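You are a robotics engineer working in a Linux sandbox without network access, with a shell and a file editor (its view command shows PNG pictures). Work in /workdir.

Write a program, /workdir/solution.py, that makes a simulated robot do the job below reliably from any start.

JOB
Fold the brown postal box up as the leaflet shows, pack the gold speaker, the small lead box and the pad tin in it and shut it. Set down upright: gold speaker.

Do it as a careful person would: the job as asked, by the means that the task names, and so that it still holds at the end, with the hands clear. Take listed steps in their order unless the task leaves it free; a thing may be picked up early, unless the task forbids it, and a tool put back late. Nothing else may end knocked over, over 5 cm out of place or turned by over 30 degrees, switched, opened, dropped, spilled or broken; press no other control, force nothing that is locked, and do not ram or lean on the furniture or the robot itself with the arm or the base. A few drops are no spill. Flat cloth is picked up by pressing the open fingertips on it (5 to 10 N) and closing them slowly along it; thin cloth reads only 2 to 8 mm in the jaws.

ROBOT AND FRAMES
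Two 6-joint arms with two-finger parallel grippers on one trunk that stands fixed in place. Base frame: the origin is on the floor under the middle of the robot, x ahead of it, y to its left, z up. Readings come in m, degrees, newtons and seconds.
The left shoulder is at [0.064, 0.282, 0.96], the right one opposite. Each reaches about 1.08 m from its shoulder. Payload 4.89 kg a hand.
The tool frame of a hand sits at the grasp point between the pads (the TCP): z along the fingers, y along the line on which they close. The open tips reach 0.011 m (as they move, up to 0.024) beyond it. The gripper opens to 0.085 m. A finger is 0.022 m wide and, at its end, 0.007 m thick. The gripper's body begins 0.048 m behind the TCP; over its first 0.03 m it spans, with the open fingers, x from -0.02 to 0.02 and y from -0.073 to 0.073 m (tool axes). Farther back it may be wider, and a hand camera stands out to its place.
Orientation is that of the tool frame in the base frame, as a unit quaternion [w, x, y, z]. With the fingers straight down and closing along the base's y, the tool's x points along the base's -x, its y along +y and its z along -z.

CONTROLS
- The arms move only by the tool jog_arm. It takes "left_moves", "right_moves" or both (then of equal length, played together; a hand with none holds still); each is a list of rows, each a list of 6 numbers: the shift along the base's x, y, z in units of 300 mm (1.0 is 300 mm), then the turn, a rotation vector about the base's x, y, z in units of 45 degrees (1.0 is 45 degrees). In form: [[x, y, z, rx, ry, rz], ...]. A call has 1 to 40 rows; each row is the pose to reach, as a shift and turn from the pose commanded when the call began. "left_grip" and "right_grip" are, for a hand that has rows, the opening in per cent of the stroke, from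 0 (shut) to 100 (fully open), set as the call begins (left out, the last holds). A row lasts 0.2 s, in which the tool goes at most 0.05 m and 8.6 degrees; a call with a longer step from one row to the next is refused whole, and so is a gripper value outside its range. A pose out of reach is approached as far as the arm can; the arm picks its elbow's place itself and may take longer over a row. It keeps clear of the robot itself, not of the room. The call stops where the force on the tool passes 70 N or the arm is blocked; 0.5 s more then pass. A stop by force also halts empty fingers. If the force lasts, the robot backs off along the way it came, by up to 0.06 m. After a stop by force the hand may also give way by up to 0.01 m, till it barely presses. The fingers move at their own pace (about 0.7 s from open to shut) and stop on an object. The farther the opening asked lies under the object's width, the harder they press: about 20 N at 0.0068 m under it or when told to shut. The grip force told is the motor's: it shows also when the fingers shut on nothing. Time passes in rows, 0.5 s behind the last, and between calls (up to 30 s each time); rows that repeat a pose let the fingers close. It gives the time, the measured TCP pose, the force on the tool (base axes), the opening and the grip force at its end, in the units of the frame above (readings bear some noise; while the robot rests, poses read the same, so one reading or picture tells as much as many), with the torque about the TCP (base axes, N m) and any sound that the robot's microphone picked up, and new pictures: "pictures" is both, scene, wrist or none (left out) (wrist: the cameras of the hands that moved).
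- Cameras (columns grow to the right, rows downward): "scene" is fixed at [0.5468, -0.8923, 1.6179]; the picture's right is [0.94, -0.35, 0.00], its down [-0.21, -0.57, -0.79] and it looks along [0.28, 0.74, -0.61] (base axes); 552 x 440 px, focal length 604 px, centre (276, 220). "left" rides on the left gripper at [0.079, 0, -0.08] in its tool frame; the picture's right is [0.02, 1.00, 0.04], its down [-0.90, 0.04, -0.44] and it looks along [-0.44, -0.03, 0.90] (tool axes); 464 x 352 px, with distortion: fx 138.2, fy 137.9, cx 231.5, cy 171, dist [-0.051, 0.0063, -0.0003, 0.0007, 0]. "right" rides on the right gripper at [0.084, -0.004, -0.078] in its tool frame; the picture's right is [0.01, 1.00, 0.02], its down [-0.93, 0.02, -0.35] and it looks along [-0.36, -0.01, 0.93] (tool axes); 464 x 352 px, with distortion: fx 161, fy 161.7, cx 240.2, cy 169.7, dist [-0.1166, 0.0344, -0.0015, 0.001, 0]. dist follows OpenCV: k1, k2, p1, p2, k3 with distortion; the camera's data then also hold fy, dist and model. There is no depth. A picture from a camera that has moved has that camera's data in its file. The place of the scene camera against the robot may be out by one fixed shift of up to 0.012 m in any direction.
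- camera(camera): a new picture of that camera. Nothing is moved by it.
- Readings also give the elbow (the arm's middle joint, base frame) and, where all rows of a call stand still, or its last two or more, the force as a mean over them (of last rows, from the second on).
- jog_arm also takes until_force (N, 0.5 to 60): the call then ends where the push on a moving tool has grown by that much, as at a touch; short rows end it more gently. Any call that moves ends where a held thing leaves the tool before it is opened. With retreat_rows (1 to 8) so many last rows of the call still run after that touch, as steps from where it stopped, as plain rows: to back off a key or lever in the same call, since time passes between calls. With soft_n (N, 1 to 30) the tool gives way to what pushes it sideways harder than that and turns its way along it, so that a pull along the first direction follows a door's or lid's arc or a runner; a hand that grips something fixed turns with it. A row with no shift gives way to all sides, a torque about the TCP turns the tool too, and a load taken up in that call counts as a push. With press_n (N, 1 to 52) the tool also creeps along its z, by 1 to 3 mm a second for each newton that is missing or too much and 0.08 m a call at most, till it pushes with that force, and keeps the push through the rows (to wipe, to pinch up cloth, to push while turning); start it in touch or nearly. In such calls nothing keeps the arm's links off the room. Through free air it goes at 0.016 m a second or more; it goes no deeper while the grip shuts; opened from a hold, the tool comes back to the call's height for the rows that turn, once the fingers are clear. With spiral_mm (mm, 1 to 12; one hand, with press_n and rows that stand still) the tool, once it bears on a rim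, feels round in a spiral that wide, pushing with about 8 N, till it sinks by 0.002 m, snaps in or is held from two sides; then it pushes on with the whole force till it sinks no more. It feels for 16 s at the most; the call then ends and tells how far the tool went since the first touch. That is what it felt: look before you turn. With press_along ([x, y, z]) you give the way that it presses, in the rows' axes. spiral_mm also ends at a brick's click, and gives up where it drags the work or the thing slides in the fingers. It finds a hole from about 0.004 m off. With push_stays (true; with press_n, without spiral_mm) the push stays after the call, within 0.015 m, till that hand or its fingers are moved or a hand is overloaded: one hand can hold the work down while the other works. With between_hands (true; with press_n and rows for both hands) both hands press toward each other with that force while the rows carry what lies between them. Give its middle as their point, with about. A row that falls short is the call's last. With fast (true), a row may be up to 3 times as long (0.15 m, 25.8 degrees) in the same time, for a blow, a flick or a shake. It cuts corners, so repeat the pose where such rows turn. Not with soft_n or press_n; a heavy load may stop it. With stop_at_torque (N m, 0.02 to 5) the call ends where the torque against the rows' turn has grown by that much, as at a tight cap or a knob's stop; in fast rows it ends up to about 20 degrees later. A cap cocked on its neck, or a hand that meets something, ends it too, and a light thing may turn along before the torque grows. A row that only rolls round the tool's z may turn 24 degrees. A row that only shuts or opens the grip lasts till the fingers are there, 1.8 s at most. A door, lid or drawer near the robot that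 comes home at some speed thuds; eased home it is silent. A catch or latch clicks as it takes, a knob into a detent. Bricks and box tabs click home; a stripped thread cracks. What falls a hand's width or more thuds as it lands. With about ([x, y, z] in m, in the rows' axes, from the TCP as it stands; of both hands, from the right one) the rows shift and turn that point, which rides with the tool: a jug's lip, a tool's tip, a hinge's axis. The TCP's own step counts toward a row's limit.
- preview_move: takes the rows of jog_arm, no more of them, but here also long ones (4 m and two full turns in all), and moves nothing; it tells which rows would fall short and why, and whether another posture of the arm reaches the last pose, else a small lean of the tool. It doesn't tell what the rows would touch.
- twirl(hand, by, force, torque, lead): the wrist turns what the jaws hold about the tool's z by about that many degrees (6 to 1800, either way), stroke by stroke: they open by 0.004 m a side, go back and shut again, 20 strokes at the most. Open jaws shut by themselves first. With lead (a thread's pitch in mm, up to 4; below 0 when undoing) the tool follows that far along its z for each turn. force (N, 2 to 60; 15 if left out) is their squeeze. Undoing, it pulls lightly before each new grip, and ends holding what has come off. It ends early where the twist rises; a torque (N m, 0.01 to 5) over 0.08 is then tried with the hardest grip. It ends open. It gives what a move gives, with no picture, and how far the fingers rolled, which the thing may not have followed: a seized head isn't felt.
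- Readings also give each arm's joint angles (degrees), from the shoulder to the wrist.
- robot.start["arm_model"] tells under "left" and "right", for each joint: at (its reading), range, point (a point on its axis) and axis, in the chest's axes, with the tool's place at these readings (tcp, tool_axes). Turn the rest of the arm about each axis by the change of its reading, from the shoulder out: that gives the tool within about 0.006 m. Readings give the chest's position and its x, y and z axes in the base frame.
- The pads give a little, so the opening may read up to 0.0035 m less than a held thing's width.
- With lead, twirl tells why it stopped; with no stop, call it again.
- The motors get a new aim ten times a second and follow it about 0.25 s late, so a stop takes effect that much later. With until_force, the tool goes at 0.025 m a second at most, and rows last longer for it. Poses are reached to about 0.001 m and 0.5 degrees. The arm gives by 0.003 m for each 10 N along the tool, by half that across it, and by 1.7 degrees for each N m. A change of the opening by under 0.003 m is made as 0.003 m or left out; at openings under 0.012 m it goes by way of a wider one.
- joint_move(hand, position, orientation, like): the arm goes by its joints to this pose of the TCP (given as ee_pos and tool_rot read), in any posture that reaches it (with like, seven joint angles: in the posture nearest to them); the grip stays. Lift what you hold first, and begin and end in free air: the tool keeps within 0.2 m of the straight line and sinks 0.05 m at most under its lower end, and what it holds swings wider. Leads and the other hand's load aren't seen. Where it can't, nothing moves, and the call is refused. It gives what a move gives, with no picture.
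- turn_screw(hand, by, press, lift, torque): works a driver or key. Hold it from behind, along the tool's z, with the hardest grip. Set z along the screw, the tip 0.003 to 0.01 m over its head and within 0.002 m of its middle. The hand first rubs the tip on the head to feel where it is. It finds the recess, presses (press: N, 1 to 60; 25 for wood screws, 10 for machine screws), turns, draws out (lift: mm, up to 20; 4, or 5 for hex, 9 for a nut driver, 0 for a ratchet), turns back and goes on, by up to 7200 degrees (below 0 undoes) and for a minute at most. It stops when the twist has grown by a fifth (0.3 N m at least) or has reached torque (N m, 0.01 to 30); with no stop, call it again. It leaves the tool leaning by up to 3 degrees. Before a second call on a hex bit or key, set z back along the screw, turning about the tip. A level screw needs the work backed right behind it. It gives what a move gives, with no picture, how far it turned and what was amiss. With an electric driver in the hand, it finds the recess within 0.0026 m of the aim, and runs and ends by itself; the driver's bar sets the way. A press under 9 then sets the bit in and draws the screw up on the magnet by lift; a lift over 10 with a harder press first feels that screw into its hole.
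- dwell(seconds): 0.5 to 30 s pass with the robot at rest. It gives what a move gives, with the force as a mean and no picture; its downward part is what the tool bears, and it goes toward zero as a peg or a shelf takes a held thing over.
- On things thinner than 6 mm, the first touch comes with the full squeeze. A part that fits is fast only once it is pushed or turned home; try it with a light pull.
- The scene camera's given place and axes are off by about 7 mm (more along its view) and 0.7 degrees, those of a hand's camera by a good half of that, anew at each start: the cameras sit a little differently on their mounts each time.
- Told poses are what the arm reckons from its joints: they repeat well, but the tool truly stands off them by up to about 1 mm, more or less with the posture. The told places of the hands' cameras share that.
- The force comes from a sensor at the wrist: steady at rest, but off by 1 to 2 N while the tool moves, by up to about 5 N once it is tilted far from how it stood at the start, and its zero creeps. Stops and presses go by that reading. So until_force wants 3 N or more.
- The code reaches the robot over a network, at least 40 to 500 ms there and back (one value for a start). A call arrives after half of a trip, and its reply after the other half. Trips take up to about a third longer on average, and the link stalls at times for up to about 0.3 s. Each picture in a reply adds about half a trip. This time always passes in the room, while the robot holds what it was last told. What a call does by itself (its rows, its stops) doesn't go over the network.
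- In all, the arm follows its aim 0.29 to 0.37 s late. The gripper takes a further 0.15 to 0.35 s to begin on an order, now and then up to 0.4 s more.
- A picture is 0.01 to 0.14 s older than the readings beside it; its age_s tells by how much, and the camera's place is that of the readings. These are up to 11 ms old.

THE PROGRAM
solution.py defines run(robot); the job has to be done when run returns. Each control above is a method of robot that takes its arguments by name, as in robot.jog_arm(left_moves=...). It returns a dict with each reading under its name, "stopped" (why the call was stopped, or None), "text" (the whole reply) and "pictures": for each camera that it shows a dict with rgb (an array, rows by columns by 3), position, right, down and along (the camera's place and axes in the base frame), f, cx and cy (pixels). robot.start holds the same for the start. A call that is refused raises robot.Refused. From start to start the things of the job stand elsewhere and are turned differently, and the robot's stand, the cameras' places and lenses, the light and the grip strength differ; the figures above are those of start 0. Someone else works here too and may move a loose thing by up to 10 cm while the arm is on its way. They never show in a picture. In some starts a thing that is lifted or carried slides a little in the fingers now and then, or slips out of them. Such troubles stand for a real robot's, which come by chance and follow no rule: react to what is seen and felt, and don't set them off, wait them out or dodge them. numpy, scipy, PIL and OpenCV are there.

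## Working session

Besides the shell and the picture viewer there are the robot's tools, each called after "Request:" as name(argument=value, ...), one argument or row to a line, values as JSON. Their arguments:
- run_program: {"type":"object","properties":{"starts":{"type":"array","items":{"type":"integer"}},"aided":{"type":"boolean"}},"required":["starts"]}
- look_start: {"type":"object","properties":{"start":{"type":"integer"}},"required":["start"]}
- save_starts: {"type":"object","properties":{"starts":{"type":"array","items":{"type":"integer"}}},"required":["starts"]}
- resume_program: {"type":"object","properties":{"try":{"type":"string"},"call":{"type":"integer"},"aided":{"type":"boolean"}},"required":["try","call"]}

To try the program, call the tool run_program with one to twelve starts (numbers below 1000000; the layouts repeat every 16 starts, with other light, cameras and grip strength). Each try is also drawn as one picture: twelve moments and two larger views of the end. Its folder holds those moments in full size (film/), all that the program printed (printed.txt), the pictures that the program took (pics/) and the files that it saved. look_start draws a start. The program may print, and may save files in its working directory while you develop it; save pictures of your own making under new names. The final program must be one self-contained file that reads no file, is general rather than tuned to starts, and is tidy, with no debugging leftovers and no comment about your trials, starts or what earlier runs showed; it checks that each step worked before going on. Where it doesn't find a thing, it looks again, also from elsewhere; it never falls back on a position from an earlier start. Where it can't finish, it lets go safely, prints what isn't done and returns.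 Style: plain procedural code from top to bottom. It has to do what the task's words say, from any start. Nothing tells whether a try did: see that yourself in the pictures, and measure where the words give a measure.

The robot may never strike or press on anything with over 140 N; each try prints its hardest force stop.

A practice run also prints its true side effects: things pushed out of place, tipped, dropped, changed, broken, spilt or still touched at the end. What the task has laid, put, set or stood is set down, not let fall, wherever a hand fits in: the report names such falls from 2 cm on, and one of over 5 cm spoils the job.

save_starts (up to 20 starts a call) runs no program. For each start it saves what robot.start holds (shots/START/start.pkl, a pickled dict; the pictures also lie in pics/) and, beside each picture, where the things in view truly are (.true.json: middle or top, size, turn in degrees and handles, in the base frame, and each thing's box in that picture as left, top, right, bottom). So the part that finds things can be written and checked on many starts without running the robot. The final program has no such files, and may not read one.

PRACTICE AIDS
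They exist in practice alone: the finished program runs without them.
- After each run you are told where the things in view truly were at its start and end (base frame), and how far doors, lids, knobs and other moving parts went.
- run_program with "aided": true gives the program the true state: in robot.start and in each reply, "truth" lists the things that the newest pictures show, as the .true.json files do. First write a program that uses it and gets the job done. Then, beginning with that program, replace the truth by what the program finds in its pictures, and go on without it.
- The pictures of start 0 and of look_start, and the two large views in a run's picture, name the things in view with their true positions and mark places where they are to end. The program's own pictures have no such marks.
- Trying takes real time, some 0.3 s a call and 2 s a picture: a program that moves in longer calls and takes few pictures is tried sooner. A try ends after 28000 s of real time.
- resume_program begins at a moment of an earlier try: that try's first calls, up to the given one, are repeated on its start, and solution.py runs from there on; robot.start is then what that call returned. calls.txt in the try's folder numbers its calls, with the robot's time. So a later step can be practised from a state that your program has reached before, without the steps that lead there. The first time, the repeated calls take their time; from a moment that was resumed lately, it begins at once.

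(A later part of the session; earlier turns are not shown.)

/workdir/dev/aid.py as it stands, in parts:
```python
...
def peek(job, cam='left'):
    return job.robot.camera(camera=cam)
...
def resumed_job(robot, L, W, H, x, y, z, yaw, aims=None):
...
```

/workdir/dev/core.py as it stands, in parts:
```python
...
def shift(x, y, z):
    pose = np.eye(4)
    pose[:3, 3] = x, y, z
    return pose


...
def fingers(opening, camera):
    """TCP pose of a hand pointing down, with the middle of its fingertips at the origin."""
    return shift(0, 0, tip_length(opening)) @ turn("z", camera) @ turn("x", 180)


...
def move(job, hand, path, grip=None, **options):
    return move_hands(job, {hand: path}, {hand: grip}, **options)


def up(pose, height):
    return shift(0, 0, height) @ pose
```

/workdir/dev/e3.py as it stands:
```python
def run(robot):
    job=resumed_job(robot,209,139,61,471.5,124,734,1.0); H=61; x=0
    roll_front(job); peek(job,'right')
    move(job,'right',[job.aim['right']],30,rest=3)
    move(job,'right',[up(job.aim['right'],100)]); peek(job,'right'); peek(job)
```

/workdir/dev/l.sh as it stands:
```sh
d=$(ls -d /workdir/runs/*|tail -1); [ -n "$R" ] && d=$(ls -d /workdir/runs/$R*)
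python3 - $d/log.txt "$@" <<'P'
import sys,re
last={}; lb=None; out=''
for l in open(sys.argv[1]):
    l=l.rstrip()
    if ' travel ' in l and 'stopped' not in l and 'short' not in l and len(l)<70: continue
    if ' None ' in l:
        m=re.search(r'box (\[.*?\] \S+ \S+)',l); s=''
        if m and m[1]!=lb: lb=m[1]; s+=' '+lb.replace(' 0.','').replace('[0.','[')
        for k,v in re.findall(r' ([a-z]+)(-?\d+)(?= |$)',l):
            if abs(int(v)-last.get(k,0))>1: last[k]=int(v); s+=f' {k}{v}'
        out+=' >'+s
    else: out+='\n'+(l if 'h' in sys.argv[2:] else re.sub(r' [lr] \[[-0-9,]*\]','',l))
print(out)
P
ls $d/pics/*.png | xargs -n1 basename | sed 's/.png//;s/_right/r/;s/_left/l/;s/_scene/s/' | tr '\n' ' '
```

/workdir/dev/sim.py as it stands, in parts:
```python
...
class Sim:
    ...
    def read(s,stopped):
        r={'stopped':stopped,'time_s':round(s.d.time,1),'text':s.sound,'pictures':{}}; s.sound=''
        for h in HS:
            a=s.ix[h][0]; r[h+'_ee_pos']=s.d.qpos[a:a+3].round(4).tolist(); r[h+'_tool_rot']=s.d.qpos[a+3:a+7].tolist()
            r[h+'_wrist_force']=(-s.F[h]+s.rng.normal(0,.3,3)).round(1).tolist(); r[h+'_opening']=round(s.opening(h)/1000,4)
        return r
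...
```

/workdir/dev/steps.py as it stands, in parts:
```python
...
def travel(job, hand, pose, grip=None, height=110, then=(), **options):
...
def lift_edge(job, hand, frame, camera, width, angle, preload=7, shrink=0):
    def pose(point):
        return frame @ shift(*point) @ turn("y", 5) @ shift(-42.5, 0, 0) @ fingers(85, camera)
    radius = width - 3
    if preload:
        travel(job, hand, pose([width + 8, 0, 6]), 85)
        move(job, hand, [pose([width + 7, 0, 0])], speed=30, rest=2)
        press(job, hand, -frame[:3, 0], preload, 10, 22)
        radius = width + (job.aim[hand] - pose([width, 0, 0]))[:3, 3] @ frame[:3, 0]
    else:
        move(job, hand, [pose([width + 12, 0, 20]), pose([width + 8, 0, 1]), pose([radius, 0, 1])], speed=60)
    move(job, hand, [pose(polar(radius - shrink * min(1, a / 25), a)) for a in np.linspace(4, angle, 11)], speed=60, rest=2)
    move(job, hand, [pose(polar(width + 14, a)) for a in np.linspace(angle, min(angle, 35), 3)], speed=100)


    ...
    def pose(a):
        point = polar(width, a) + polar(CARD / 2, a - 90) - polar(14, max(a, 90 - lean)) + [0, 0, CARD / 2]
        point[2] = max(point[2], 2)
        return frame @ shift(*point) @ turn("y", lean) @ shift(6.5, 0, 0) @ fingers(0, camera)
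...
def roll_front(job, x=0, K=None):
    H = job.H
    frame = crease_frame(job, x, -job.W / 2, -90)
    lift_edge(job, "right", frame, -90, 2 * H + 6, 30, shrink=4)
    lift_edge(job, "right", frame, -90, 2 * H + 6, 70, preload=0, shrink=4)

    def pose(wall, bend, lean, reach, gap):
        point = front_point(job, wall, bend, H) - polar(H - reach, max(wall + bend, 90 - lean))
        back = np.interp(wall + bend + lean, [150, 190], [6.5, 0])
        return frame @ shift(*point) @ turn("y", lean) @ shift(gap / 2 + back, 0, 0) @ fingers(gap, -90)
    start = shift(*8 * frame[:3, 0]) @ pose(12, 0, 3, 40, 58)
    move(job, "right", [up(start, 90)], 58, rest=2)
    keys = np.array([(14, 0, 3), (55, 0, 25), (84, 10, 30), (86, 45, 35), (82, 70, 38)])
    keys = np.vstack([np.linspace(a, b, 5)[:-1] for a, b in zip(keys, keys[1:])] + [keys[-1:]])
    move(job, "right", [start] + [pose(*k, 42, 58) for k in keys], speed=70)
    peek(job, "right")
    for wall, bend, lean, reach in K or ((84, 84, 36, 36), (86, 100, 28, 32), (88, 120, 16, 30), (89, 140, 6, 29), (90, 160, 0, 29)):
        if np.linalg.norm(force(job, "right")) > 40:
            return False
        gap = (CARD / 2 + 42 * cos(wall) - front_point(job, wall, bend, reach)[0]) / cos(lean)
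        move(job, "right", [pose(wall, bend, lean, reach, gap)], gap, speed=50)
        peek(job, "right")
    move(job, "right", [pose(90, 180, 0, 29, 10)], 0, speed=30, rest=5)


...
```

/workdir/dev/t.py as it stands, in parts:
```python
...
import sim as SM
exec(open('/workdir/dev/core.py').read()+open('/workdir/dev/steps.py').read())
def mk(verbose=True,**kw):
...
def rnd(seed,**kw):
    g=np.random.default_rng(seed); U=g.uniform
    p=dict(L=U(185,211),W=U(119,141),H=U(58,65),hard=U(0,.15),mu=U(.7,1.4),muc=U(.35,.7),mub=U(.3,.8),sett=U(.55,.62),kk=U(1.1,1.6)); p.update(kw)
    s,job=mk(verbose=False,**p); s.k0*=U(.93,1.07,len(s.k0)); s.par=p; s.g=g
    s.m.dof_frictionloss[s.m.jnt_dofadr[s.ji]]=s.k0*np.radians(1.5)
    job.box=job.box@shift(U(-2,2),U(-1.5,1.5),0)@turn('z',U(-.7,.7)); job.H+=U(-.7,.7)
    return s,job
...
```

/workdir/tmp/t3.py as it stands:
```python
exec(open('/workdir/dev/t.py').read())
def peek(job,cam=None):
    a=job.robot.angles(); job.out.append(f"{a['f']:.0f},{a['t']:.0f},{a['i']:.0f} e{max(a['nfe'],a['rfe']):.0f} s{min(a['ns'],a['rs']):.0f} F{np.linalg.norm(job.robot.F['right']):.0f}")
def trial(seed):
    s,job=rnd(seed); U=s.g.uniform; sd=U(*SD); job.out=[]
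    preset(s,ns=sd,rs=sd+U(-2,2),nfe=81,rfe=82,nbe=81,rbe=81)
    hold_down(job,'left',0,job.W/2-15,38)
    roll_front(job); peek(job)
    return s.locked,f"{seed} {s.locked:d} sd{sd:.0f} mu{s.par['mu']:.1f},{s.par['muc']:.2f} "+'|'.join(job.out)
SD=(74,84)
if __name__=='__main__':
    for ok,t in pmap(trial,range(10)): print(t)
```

Request:
resume_program(
  try="017_start13",
  call=48,
  aided=true,
)

```text
start 13: the program ran to its end; ended at 182 s after 29 calls; force stops 0; side effects: post box is still touched; picture: runs/019_start13/film.png
truly, at the start (base frame, m): brown postal box middle [0.471, 0.124, 0.735], turned 1.0 degrees; gold speaker middle [0.519, -0.324, 0.762], turned 175.0 degrees; brown postal box inside top [0.471, 0.126, 0.737], turned 1.0 degrees; small lead box middle [0.567, -0.264, 0.752], turned 167.0 degrees; pad tin middle [0.578, -0.16, 0.749], turned 141.0 degrees; spray bottle middle [0.705, -0.524, 0.869], turned -171.0 degrees; order tray middle [0.559, -0.258, 0.739], turned 168.0 degrees; brown postal box right side middle [0.607, 0.126, 0.735], turned to -0.0 degrees (shut 90.0, open 0.0); brown postal box right front ear middle [0.608, 0.028, 0.735], turned to -0.0 degrees (shut 90.0, open 0.0); brown postal box front wall middle [0.473, 0.024, 0.735], turned to -0.0 degrees (shut 90.0, open 0.0); brown postal box right back ear middle [0.605, 0.222, 0.735], turned to 0.0 degrees (shut 90.0, open 0.0); brown postal box back wall middle [0.47, 0.225, 0.735], turned to -0.0 degrees (shut 90.0, open 0.0); brown postal box wall top middle [0.473, -0.01, 0.735], turned to 0.0 degrees (shut 90.0, open 0.0); brown postal box inner wall middle [0.474, -0.043, 0.735], turned to 0.0 degrees (shut 90.0, open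 0.0); brown postal box left side middle [0.336, 0.122, 0.735], turned to -0.0 degrees (shut 90.0, open 0.0); brown postal box right lid wing middle [0.591, 0.325, 0.735], turned to 0.0 degrees (shut 90.0, open 0.0)
truly, at the end (base frame, m): brown postal box middle [0.471, 0.124, 0.735], turned 1.0 degrees; gold speaker middle [0.519, -0.324, 0.762], turned 175.0 degrees; brown postal box inside top [0.471, 0.126, 0.737], turned 1.0 degrees; small lead box middle [0.567, -0.264, 0.752], turned 167.0 degrees; pad tin middle [0.578, -0.16, 0.749], turned 141.0 degrees; brown postal box back wall middle [0.47, 0.224, 0.735], turned to 0.0 degrees (shut 90.0, open 0.0); brown postal box left back ear middle [0.387, 0.194, 0.772], turned to 81.4 degrees (shut 90.0, open 0.0); brown postal box right back ear middle [0.554, 0.196, 0.772], turned to 81.9 degrees (shut 90.0, open 0.0); brown postal box left side middle [0.359, 0.123, 0.765], turned to 76.3 degrees (shut 90.0, open 0.0); brown postal box lid middle [0.469, 0.32, 0.735], turned to -0.0 degrees (shut 90.0, open 0.0); brown postal box right side middle [0.584, 0.125, 0.765], turned to 75.7 degrees (shut 90.0, open 0.0); brown postal box left front ear middle [0.39, 0.052, 0.772], turned to 81.0 degrees (shut 90.0, open 0.0); brown postal box right front ear middle [0.554, 0.054, 0.772], turned to 81.5 degrees (shut 90.0, open 0.0); brown postal box front wall middle [0.472, 0.024, 0.736], turned to 2.2 degrees (shut 90.0, open 0.0); brown postal box wall top middle [0.473, -0.01, 0.738], turned to 0.7 degrees (shut 90.0, open 0.0); brown postal box left lid wing middle [0.346, 0.321, 0.735], turned to 0.0 degrees (shut 90.0, open 0.0)
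truly, parts that move: brown postal box right side turns from 90 (shut) to 0 (open) degrees: -0 at the start, -0 to 75.7 on the way, 75.7 at the end; brown postal box right front ear turns from 90 (shut) to 0 (open) degrees: -0 at the start, -0 to 81.6 on the way, 81.5 at the end; brown postal box front wall turns from 90 (shut) to 0 (open) degrees: -0 at the start, -0 to 14.2 on the way, 2.2 at the end; brown postal box right back ear turns from 90 (shut) to 0 (open) degrees: 0 at the start, 0 to 81.9 on the way, 81.9 at the end; brown postal box back wall turns from 90 (shut) to 0 (open) degrees: -0 at the start, -0 to -0 on the way, 0 at the end; brown postal box wall top turns from 90 (shut) to 0 (open) degrees: 0 at the start, 0 to 16 on the way, 0.7 at the end; brown postal box inner wall turns from 90 (shut) to 0 (open) degrees: 0 at the start, -1.3 to 14.2 on the way, -1.3 at the end; brown postal box left side turns from 90 (shut) to 0 (open) degrees: -0 at the start, -0 to 76.3 on the way, 76.3 at the end
```

```bash
cd /workdir && bash dev/l.sh
```

```text
3 lift_edge 136.1 R [0,0,2]
4 press 137.8 R [0,-4,2] e[-1,-2,0]
5 press 139.2 R [1,-9,2] e[-1,-3,0]
6 lift_edge 142.6 R [1,-6,1] e[-1,-2,0]
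7 lift_edge 144.3 R
8 lift_edge 146.7 R [1,-6,0]
9 lift_edge 152.2 R
10 lift_edge 154.6 R
11 roll_front 156.6 R o58.5
12 roll_front 163.9 R [-1,-2,-3] > [471,124,735] 1.0 0 nbe81 rbe82 f2 nfe81 rfe82 ns76 rs76
14 roll_front 165.9 R [-2,-2,-2] o47.3 >
16 roll_front 168.0 R [-1,-2,-2] o42.5 >
18 roll_front 170.2 R o35.2 >
20 roll_front 172.3 R o27.2 >
22 roll_front 174.3 R o19.2 >
24 roll_front 176.8 R o0.0 >
26 run 179.6 R o30.0
27 run 181.0 R > >
085r 087r 089r 091r 093r 096r 098r 101r 102l 
```

```bash
cd /workdir && python3 - <<'E'
s=open('dev/steps.py').read()
s=s.replace('lift_edge(job, "right", frame, -90, 2 * H + 6, 30, shrink=4)','lift_edge(job, "right", frame @ shift(H + 3, 0, 0), -90, H + 3, 47, shrink=1)')
s=s.replace('70, preload=0, shrink=4)','70, preload=0, shrink=5)')
s=s.replace('np.linspace(angle, min(angle, 35), 3)','np.linspace(angle, 35, 3)')
open('dev/steps.py','w').write(s)
E
cat dev/core.py dev/steps.py dev/aid.py dev/e3.py > solution.py
```

```text
(no output)
```

Request:
resume_program(
  try="017_start13",
  call=48,
  aided=true,
)

```text
start 13: the program ran to its end; ended at 180 s after 28 calls; force stops 0; side effects: post box is still touched; picture: runs/020_start13/film.png
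truly, at the start (base frame, m): brown postal box middle [0.471, 0.124, 0.735], turned 1.0 degrees; gold speaker middle [0.519, -0.324, 0.762], turned 175.0 degrees; brown postal box inside top [0.471, 0.126, 0.737], turned 1.0 degrees; small lead box middle [0.567, -0.264, 0.752], turned 167.0 degrees; pad tin middle [0.578, -0.16, 0.749], turned 141.0 degrees; spray bottle middle [0.705, -0.524, 0.869], turned -171.0 degrees; order tray middle [0.559, -0.258, 0.739], turned 168.0 degrees; brown postal box right side middle [0.607, 0.126, 0.735], turned to -0.0 degrees (shut 90.0, open 0.0); brown postal box right front ear middle [0.608, 0.028, 0.735], turned to -0.0 degrees (shut 90.0, open 0.0); brown postal box front wall middle [0.473, 0.024, 0.735], turned to -0.0 degrees (shut 90.0, open 0.0); brown postal box right back ear middle [0.605, 0.222, 0.735], turned to 0.0 degrees (shut 90.0, open 0.0); brown postal box back wall middle [0.47, 0.225, 0.735], turned to -0.0 degrees (shut 90.0, open 0.0); brown postal box wall top middle [0.473, -0.01, 0.735], turned to 0.0 degrees (shut 90.0, open 0.0); brown postal box inner wall middle [0.474, -0.043, 0.735], turned to 0.0 degrees (shut 90.0, open 0.0); brown postal box left side middle [0.336, 0.122, 0.735], turned to -0.0 degrees (shut 90.0, open 0.0); brown postal box right lid wing middle [0.591, 0.325, 0.735], turned to 0.0 degrees (shut 90.0, open 0.0)
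truly, at the end (base frame, m): brown postal box middle [0.472, 0.124, 0.735], turned 1.0 degrees; gold speaker middle [0.519, -0.324, 0.762], turned 175.0 degrees; brown postal box inside top [0.472, 0.126, 0.737], turned 1.0 degrees; small lead box middle [0.567, -0.264, 0.752], turned 167.0 degrees; pad tin middle [0.578, -0.16, 0.749], turned 141.0 degrees; brown postal box back wall middle [0.47, 0.225, 0.735], turned to 0.0 degrees (shut 90.0, open 0.0); brown postal box left back ear middle [0.39, 0.194, 0.77], turned to 81.4 degrees (shut 90.0, open 0.0); brown postal box right back ear middle [0.551, 0.196, 0.769], turned to 81.9 degrees (shut 90.0, open 0.0); brown postal box inner wall middle [0.473, 0.025, 0.818], turned to 44.6 degrees (shut 90.0, open 0.0); brown postal box wall top middle [0.473, 0.016, 0.787], turned to 14.0 degrees (shut 90.0, open 0.0); brown postal box left side middle [0.362, 0.123, 0.766], turned to 81.5 degrees (shut 90.0, open 0.0); brown postal box right side middle [0.581, 0.126, 0.766], turned to 82.4 degrees (shut 90.0, open 0.0); brown postal box lid middle [0.469, 0.32, 0.735], turned to -0.0 degrees (shut 90.0, open 0.0); brown postal box front wall middle [0.473, 0.036, 0.759], turned to 52.3 degrees (shut 90.0, open 0.0); brown postal box left front ear middle [0.394, 0.052, 0.77], turned to 81.1 degrees (shut 90.0, open 0.0); brown postal box right front ear middle [0.55, 0.055, 0.77], turned to 81.8 degrees (shut 90.0, open 0.0)
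truly, parts that move: brown postal box right side turns from 90 (shut) to 0 (open) degrees: -0 at the start, -0 to 82.4 on the way, 82.4 at the end; brown postal box right front ear turns from 90 (shut) to 0 (open) degrees: -0 at the start, -0 to 108.2 on the way, 81.8 at the end; brown postal box front wall turns from 90 (shut) to 0 (open) degrees: -0 at the start, -0 to 94.1 on the way, 52.3 at the end; brown postal box right back ear turns from 90 (shut) to 0 (open) degrees: 0 at the start, 0 to 81.9 on the way, 81.9 at the end; brown postal box back wall turns from 90 (shut) to 0 (open) degrees: -0 at the start, -0 to 0.1 on the way, 0 at the end; brown postal box wall top turns from 90 (shut) to 0 (open) degrees: 0 at the start, 0 to 32.3 on the way, 14 at the end; brown postal box inner wall turns from 90 (shut) to 0 (open) degrees: 0 at the start, 0 to 84 on the way, 44.6 at the end; brown postal box left side turns from 90 (shut) to 0 (open) degrees: -0 at the start, -0 to 82.8 on the way, 81.5 at the end
```

```bash
cd /workdir && bash dev/l.sh
```

```text
3 lift_edge 136.1 R [0,0,2]
4 press 137.8 R [0,-4,2] e[-1,-2,0]
5 press 139.2 R [1,-9,2] e[-1,-3,0]
6 lift_edge 142.6 R [2,-10,5] e[-1,-3,1]
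7 lift_edge 144.1 R
8 lift_edge 146.1 R
9 lift_edge 151.6 R [2,-1,-2]
10 lift_edge 154.0 R
11 roll_front 155.8 R o58.5
12 roll_front 163.1 R [-2,-3,2] e[0,0,2] > [471,124,735] 1.0 0 t20 i25 f94 nbe81 rbe82 rfe106 nfe107 ns76 rs76
14 roll_front 165.0 R [-1,-3,4] e[-1,1,3] o48.5 > t32 i28
16 roll_front 167.0 R [-4,0,14] e[-1,2,7] o44.0 > t29 i46 rfe108
18 roll_front 169.2 R [-6,1,32] e[0,2,15] o37.2 > i64 f92 rfe104 ns81 rs81
20 roll_front 171.4 R [-9,3,40] e[-1,4,18] o30.5 > t16 i83 nfe105 rfe101 ns83 >
23 run 175.2 R [1,-3,2] e[-1,3,19] o30.7
24 run 176.9 R e[-1,0,-17] stopped in row 3 (right hand): the held thing left the tool; the commanded pose is now the measured one
25 run 178.4 L [-9,-1,39] e[0,0,11]
26 run 179.4 R > [472,124,735] 1.0 0 i45 t14 f52 nfe81 rfe82 >
085r 087r 089r 091r 093r 094r 100r 101l 
```

```bash
cd /workdir && python3 - <<'E'
s=open('dev/steps.py').read()
s=s.replace("(84, 10, 30), (86, 45, 35), (82, 70, 38)]","(84, 15, 30), (91, 40, 35), (88, 68, 38), (76, 90, 40)]")
s=s.replace("((84, 84, 36, 36), (86, 100, 28, 32), (88, 120, 16, 30), (89, 140, 6, 29), (90, 160, 0, 29))","((81, 100, 32, 37), (85, 114, 22, 33), (88, 132, 10, 32), (90, 150, 2, 34), (90, 167, 0, 39))")
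s=s.replace("pose(90, 180, 0, 29, 10)","pose(90, 180, 0, 42, 10)")
open('dev/steps.py','w').write(s)
E
sed -i 's/U(.93,1.07,/U(.97,1.03,/' dev/t.py; python3 tmp/t3.py
```

```text
0 1 sd84 mu1.3,0.67 78,45,38 e88 s82 F5|81,52,43 e88 s82 F5|86,48,58 e92 s83 F9|88,51,76 e91 s84 F8|90,48,95 e92 s85 F14|89,50,109 e90 s85 F27|90,90,90 e90 s89 F27
1 1 sd77 mu0.9,0.50 80,43,39 e87 s78 F5|83,32,60 e90 s78 F12|87,22,77 e95 s79 F21|90,47,81 e92 s84 F7|91,46,96 e93 s85 F15|90,49,110 e91 s85 F25|90,90,90 e90 s89 F25
2 1 sd81 mu1.1,0.60 78,49,36 e87 s79 F4|81,35,61 e91 s80 F8|84,22,80 e94 s81 F19|87,17,90 e97 s82 F34|89,53,94 e89 s86 F9|89,54,110 e89 s87 F11|90,90,90 e90 s89 F17
3 1 sd82 mu0.8,0.50 79,53,29 e87 s80 F5|83,55,37 e95 s82 F8|88,62,44 e91 s85 F6|91,77,48 e94 s88 F8|90,92,51 e92 s89 F10|90,100,63 e90 s90 F10|90,90,90 e90 s89 F21
4 1 sd84 mu1.1,0.48 79,50,32 e88 s82 F6|81,59,34 e88 s84 F6|86,69,36 e89 s86 F8|89,83,40 e91 s88 F9|90,99,43 e90 s90 F11|90,100,62 e90 s90 F13|90,90,90 e90 s89 F23
5 1 sd83 mu0.7,0.48 79,48,37 e88 s82 F4|82,57,38 e88 s83 F5|88,68,39 e91 s86 F6|90,86,39 e93 s89 F6|90,99,45 e90 s90 F8|90,100,64 e90 s90 F7|90,90,90 e90 s89 F18
6 1 sd83 mu1.4,0.57 79,68,12 e88 s82 F5|81,64,30 e91 s83 F6|82,57,54 e89 s86 F8|91,68,59 e94 s87 F8|91,81,64 e93 s88 F11|90,93,70 e90 s89 F13|90,90,90 e90 s89 F23
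7 1 sd83 mu0.9,0.66 76,55,29 e87 s82 F5|80,61,32 e92 s82 F9|84,50,50 e98 s83 F20|87,33,81 e98 s83 F27|88,61,85 e89 s86 F10|89,62,102 e89 s87 F12|90,90,90 e90 s89 F16
8 1 sd78 mu1.3,0.49 76,51,34 e86 s79 F4|79,37,61 e89 s79 F9|83,21,82 e93 s80 F19|87,54,77 e89 s86 F5|88,63,86 e89 s87 F7|89,68,99 e89 s87 F7|89,90,90 e89 s89 F17
9 1 sd80 mu1.2,0.67 79,44,39 e87 s79 F4|83,34,60 e92 s79 F8|86,18,85 e94 s80 F14|88,13,99 e95 s82 F24|91,45,100 e92 s85 F11|90,48,112 e91 s86 F23|90,90,90 e90 s89 F25
```

```bash
cd /workdir && cat > dev/e3.py <<'E'
def run(robot):
    job=resumed_job(robot,209,139,61,471.5,124,734,1.0); H=61; x=0
    for side in (-1,1):
        P=lambda x: job.box@shift(side*(job.L/2+x),-job.W/2+18,H-15)@fingers(0,270)
        travel(job,'right',P(40),0); move(job,'right',[P(6)],speed=50,rest=2); peek(job,'right'); move(job,'right',[P(30)],speed=30)
    peek(job,'right')
    roll_front(job); peek(job,'right')
    move(job,'right',[job.aim['right']],30,rest=3)
    move(job,'right',[up(job.aim['right'],100)]); peek(job,'right'); peek(job)
E
cat dev/core.py dev/steps.py dev/aid.py dev/e3.py > solution.py
```

```text
(no output)
```

Request:
resume_program(
  try="017_start13",
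  call=48,
  aided=true,
)

```text
start 13: the program ran to its end; ended at 203 s after 41 calls; force stops 0; side effects: post box is still touched; picture: runs/021_start13/film.png
truly, at the start (base frame, m): brown postal box middle [0.471, 0.124, 0.735], turned 1.0 degrees; gold speaker middle [0.519, -0.324, 0.762], turned 175.0 degrees; brown postal box inside top [0.471, 0.126, 0.737], turned 1.0 degrees; small lead box middle [0.567, -0.264, 0.752], turned 167.0 degrees; pad tin middle [0.578, -0.16, 0.749], turned 141.0 degrees; spray bottle middle [0.705, -0.524, 0.869], turned -171.0 degrees; order tray middle [0.559, -0.258, 0.739], turned 168.0 degrees; brown postal box right side middle [0.607, 0.126, 0.735], turned to -0.0 degrees (shut 90.0, open 0.0); brown postal box right front ear middle [0.608, 0.028, 0.735], turned to -0.0 degrees (shut 90.0, open 0.0); brown postal box front wall middle [0.473, 0.024, 0.735], turned to -0.0 degrees (shut 90.0, open 0.0); brown postal box right back ear middle [0.605, 0.222, 0.735], turned to 0.0 degrees (shut 90.0, open 0.0); brown postal box back wall middle [0.47, 0.225, 0.735], turned to -0.0 degrees (shut 90.0, open 0.0); brown postal box wall top middle [0.473, -0.01, 0.735], turned to 0.0 degrees (shut 90.0, open 0.0); brown postal box inner wall middle [0.474, -0.043, 0.735], turned to 0.0 degrees (shut 90.0, open 0.0); brown postal box left side middle [0.336, 0.122, 0.735], turned to -0.0 degrees (shut 90.0, open 0.0); brown postal box right lid wing middle [0.591, 0.325, 0.735], turned to 0.0 degrees (shut 90.0, open 0.0)
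truly, at the end (base frame, m): brown postal box middle [0.47, 0.124, 0.735], turned 0.0 degrees; gold speaker middle [0.519, -0.324, 0.762], turned 175.0 degrees; brown postal box inside top [0.47, 0.126, 0.737], turned 0.0 degrees; small lead box middle [0.567, -0.264, 0.752], turned 167.0 degrees; pad tin middle [0.578, -0.16, 0.749], turned 141.0 degrees; brown postal box back wall middle [0.47, 0.225, 0.735], turned to 0.1 degrees (shut 90.0, open 0.0); brown postal box inner wall middle [0.47, 0.041, 0.805], turned to 68.8 degrees (shut 90.0, open 0.0); brown postal box left back ear middle [0.389, 0.195, 0.77], turned to 81.4 degrees (shut 90.0, open 0.0); brown postal box right back ear middle [0.549, 0.195, 0.769], turned to 81.9 degrees (shut 90.0, open 0.0); brown postal box wall top middle [0.47, 0.015, 0.786], turned to 29.3 degrees (shut 90.0, open 0.0); brown postal box front wall middle [0.47, 0.035, 0.759], turned to 50.7 degrees (shut 90.0, open 0.0); brown postal box left side middle [0.361, 0.124, 0.766], turned to 81.5 degrees (shut 90.0, open 0.0); brown postal box right side middle [0.578, 0.124, 0.766], turned to 83.9 degrees (shut 90.0, open 0.0); brown postal box lid middle [0.47, 0.32, 0.735], turned to -0.1 degrees (shut 90.0, open 0.0); brown postal box right front ear middle [0.547, 0.054, 0.769], turned to 82.5 degrees (shut 90.0, open 0.0); brown postal box left front ear middle [0.391, 0.053, 0.77], turned to 81.1 degrees (shut 90.0, open 0.0)
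truly, parts that move: brown postal box right side turns from 90 (shut) to 0 (open) degrees: -0 at the start, -0 to 92 on the way, 83.9 at the end; brown postal box right front ear turns from 90 (shut) to 0 (open) degrees: -0 at the start, -0 to 95.2 on the way, 82.5 at the end; brown postal box front wall turns from 90 (shut) to 0 (open) degrees: -0 at the start, -0.8 to 91.1 on the way, 50.7 at the end; brown postal box right back ear turns from 90 (shut) to 0 (open) degrees: 0 at the start, 0 to 81.9 on the way, 81.9 at the end; brown postal box back wall turns from 90 (shut) to 0 (open) degrees: -0 at the start, -0 to 0.3 on the way, 0.1 at the end; brown postal box wall top turns from 90 (shut) to 0 (open) degrees: 0 at the start, 0 to 58.2 on the way, 29.3 at the end; brown postal box inner wall turns from 90 (shut) to 0 (open) degrees: 0 at the start, 0 to 121.4 on the way, 68.8 at the end; brown postal box left side turns from 90 (shut) to 0 (open) degrees: -0 at the start, -0 to 91.9 on the way, 81.5 at the end
```

```bash
cd /workdir && bash dev/l.sh
```

```text
3 run 137.9 R [-10,-4,1] e[-5,-1,-1] > [473,124,735] 1.0 0 nfe81 ns92 nbe82 rbe82 rs76 rfe82
5 run 140.1 R
8 run 146.2 R [12,-5,0] e[3,-2,1] > [469,124,736]0 0 rs92 ns82
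10 run 148.2 R > [469,124,735]0 0 rs84
14 lift_edge 155.2 R
15 press 156.9 R [2,-6,1]
16 press 158.4 R [0,-6,0] e[-1,-2,0]
17 press 159.8 R [2,-9,-1] e[-1,-3,0]
18 lift_edge 163.2 R [2,-10,5] e[0,-3,1]
19 lift_edge 164.8 R
20 lift_edge 166.9 R
21 lift_edge 172.4 R [0,-2,-1]
22 lift_edge 174.9 R
23 roll_front 176.7 R o58.5
24 roll_front 184.8 R [0,0,3] e[-1,1,3] > [47,125,735]0 0 t32 i30 f91 rfe95 nfe97 ns78 rs80
26 roll_front 186.8 R [-2,0,5] e[-1,1,3] o48.0 > i51 ns80
28 roll_front 188.4 R [0,-2,10] e[-1,0,5] o40.5 > t28 i73 ns82
30 roll_front 190.6 R [-2,0,16] e[-1,2,8] o34.8 > t23 i96 rfe92 nfe92 rs82
32 roll_front 192.8 R [-7,-4,34] e[-1,1,14] o26.5 > t25 i107 rs84 ns84
34 roll_front 194.1 R [-5,2,36] e[-1,4,17] o26.5 > t30 i112 f89 rfe90 nfe90
36 roll_front 197.4 R [0,-2,13] e[0,0,5] o9.2 > t58 i121 ns88 rs88
38 run 200.7 R [0,2,2] e[-1,1,6] o30.0
39 run 202.1 R > [47,124,735]0 0 i69 t29 f51 ns82 rs84 rfe82 nfe81 >
073r 079r 081r 099r 101r 103r 105r 107r 109r 112r 115r 116l 
```

```bash
cd /workdir && cat dev/core.py
```

```text
import re
from types import SimpleNamespace

import cv2
import numpy as np
from scipy.spatial.transform import Rotation

HANDS = ("left", "right")
CARD = 3.0


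def sin(angle):
    return np.sin(np.radians(angle))


def cos(angle):
    return np.cos(np.radians(angle))


def shift(x, y, z):
    pose = np.eye(4)
    pose[:3, 3] = x, y, z
    return pose


def turn(axis, angle):
    pose = np.eye(4)
    i, j = {"x": (1, 2), "y": (2, 0), "z": (0, 1)}[axis]
    pose[i, i] = pose[j, j] = cos(angle)
    pose[j, i] = sin(angle)
    pose[i, j] = -sin(angle)
    return pose


def turn_between(a, b):
    return Rotation.from_matrix(b[:3, :3] @ a[:3, :3].T).as_rotvec(degrees=True)


def blend(a, b, part):
    pose = a + (b - a) * part
    pose[:3, :3] = Rotation.from_rotvec(turn_between(a, b) * part, degrees=True).as_matrix() @ a[:3, :3]
    return pose


def tip_length(opening):
    """How far the fingertips stand beyond the TCP at this opening."""
    return np.sqrt(57.5 ** 2 - (opening / 2 - 5.6) ** 2) - 33.2


def fingers(opening, camera):
    """TCP pose of a hand pointing down, with the middle of its fingertips at the origin."""
    return shift(0, 0, tip_length(opening)) @ turn("z", camera) @ turn("x", 180)


def measured(job, hand):
    w, x, y, z = job.reply[hand + "_tool_rot"]
    pose = shift(*1000 * np.array(job.reply[hand + "_ee_pos"]))
    pose[:3, :3] = Rotation.from_quat([x, y, z, w]).as_matrix()
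    return pose


def force(job, hand):
    return np.array(job.reply[hand + "_wrist_force"])


def opening(job, hand):
    return 1000 * job.reply[hand + "_opening"]


def move_hands(job, paths, grips=None, speed=200, rest=0, carrying=False, **options):
    rows = {hand: [job.aim[hand]] for hand in paths}
    for goals in zip(*paths.values()):
        starts = [rows[hand][-1] for hand in paths]
        count = max(max(np.linalg.norm((b - a)[:3, 3]) / (0.2 * speed), np.linalg.norm(turn_between(a, b)) / 8.4)
                    for a, b in zip(starts, goals))
        count = int(count) + 1
        for hand, a, b in zip(paths, starts, goals):
            rows[hand] += [blend(a, b, (k + 1) / count) for k in range(count)]
    rows = {hand: poses[1:] + poses[-1:] * rest for hand, poses in rows.items()}
    for first in range(0, max(map(len, rows.values())), 40):
        call = dict(options)
        for hand, poses in rows.items():
            part, start = poses[first:first + 40], job.aim[hand]
            call[hand + "_moves"] = [np.r_[(p - start)[:3, 3] / 300, turn_between(start, p) / 45].tolist() for p in part]
            if first == 0 and grips and grips.get(hand) is not None:
                call[hand + "_grip"] = min(100.0, grips[hand] / 0.85)
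            job.aim[hand] = part[-1]
        job.reply = job.robot.jog_arm(**call)
        if job.reply["stopped"]:
            reason, wanted = job.reply["text"], job.aim
            job.aim = {hand: measured(job, hand) for hand in HANDS}
            for hand in set(HANDS) - set(paths):
                if np.linalg.norm((wanted[hand] - job.aim[hand])[:3, 3]) > 2:
                    move(job, hand, [wanted[hand]], speed=40)
            if carrying or "held thing left" not in reason:
                return False
            row = re.search(r"row (\d+)", reason)
            done = first + (int(row[1]) - 1 if row else len(part) - 1)
            return move_hands(job, {hand: poses[done:] for hand, poses in rows.items()}, grips, speed, **options)
    return True


def move(job, hand, path, grip=None, **options):
    return move_hands(job, {hand: path}, {hand: grip}, **options)


def up(pose, height):
    return shift(0, 0, height) @ pose
```

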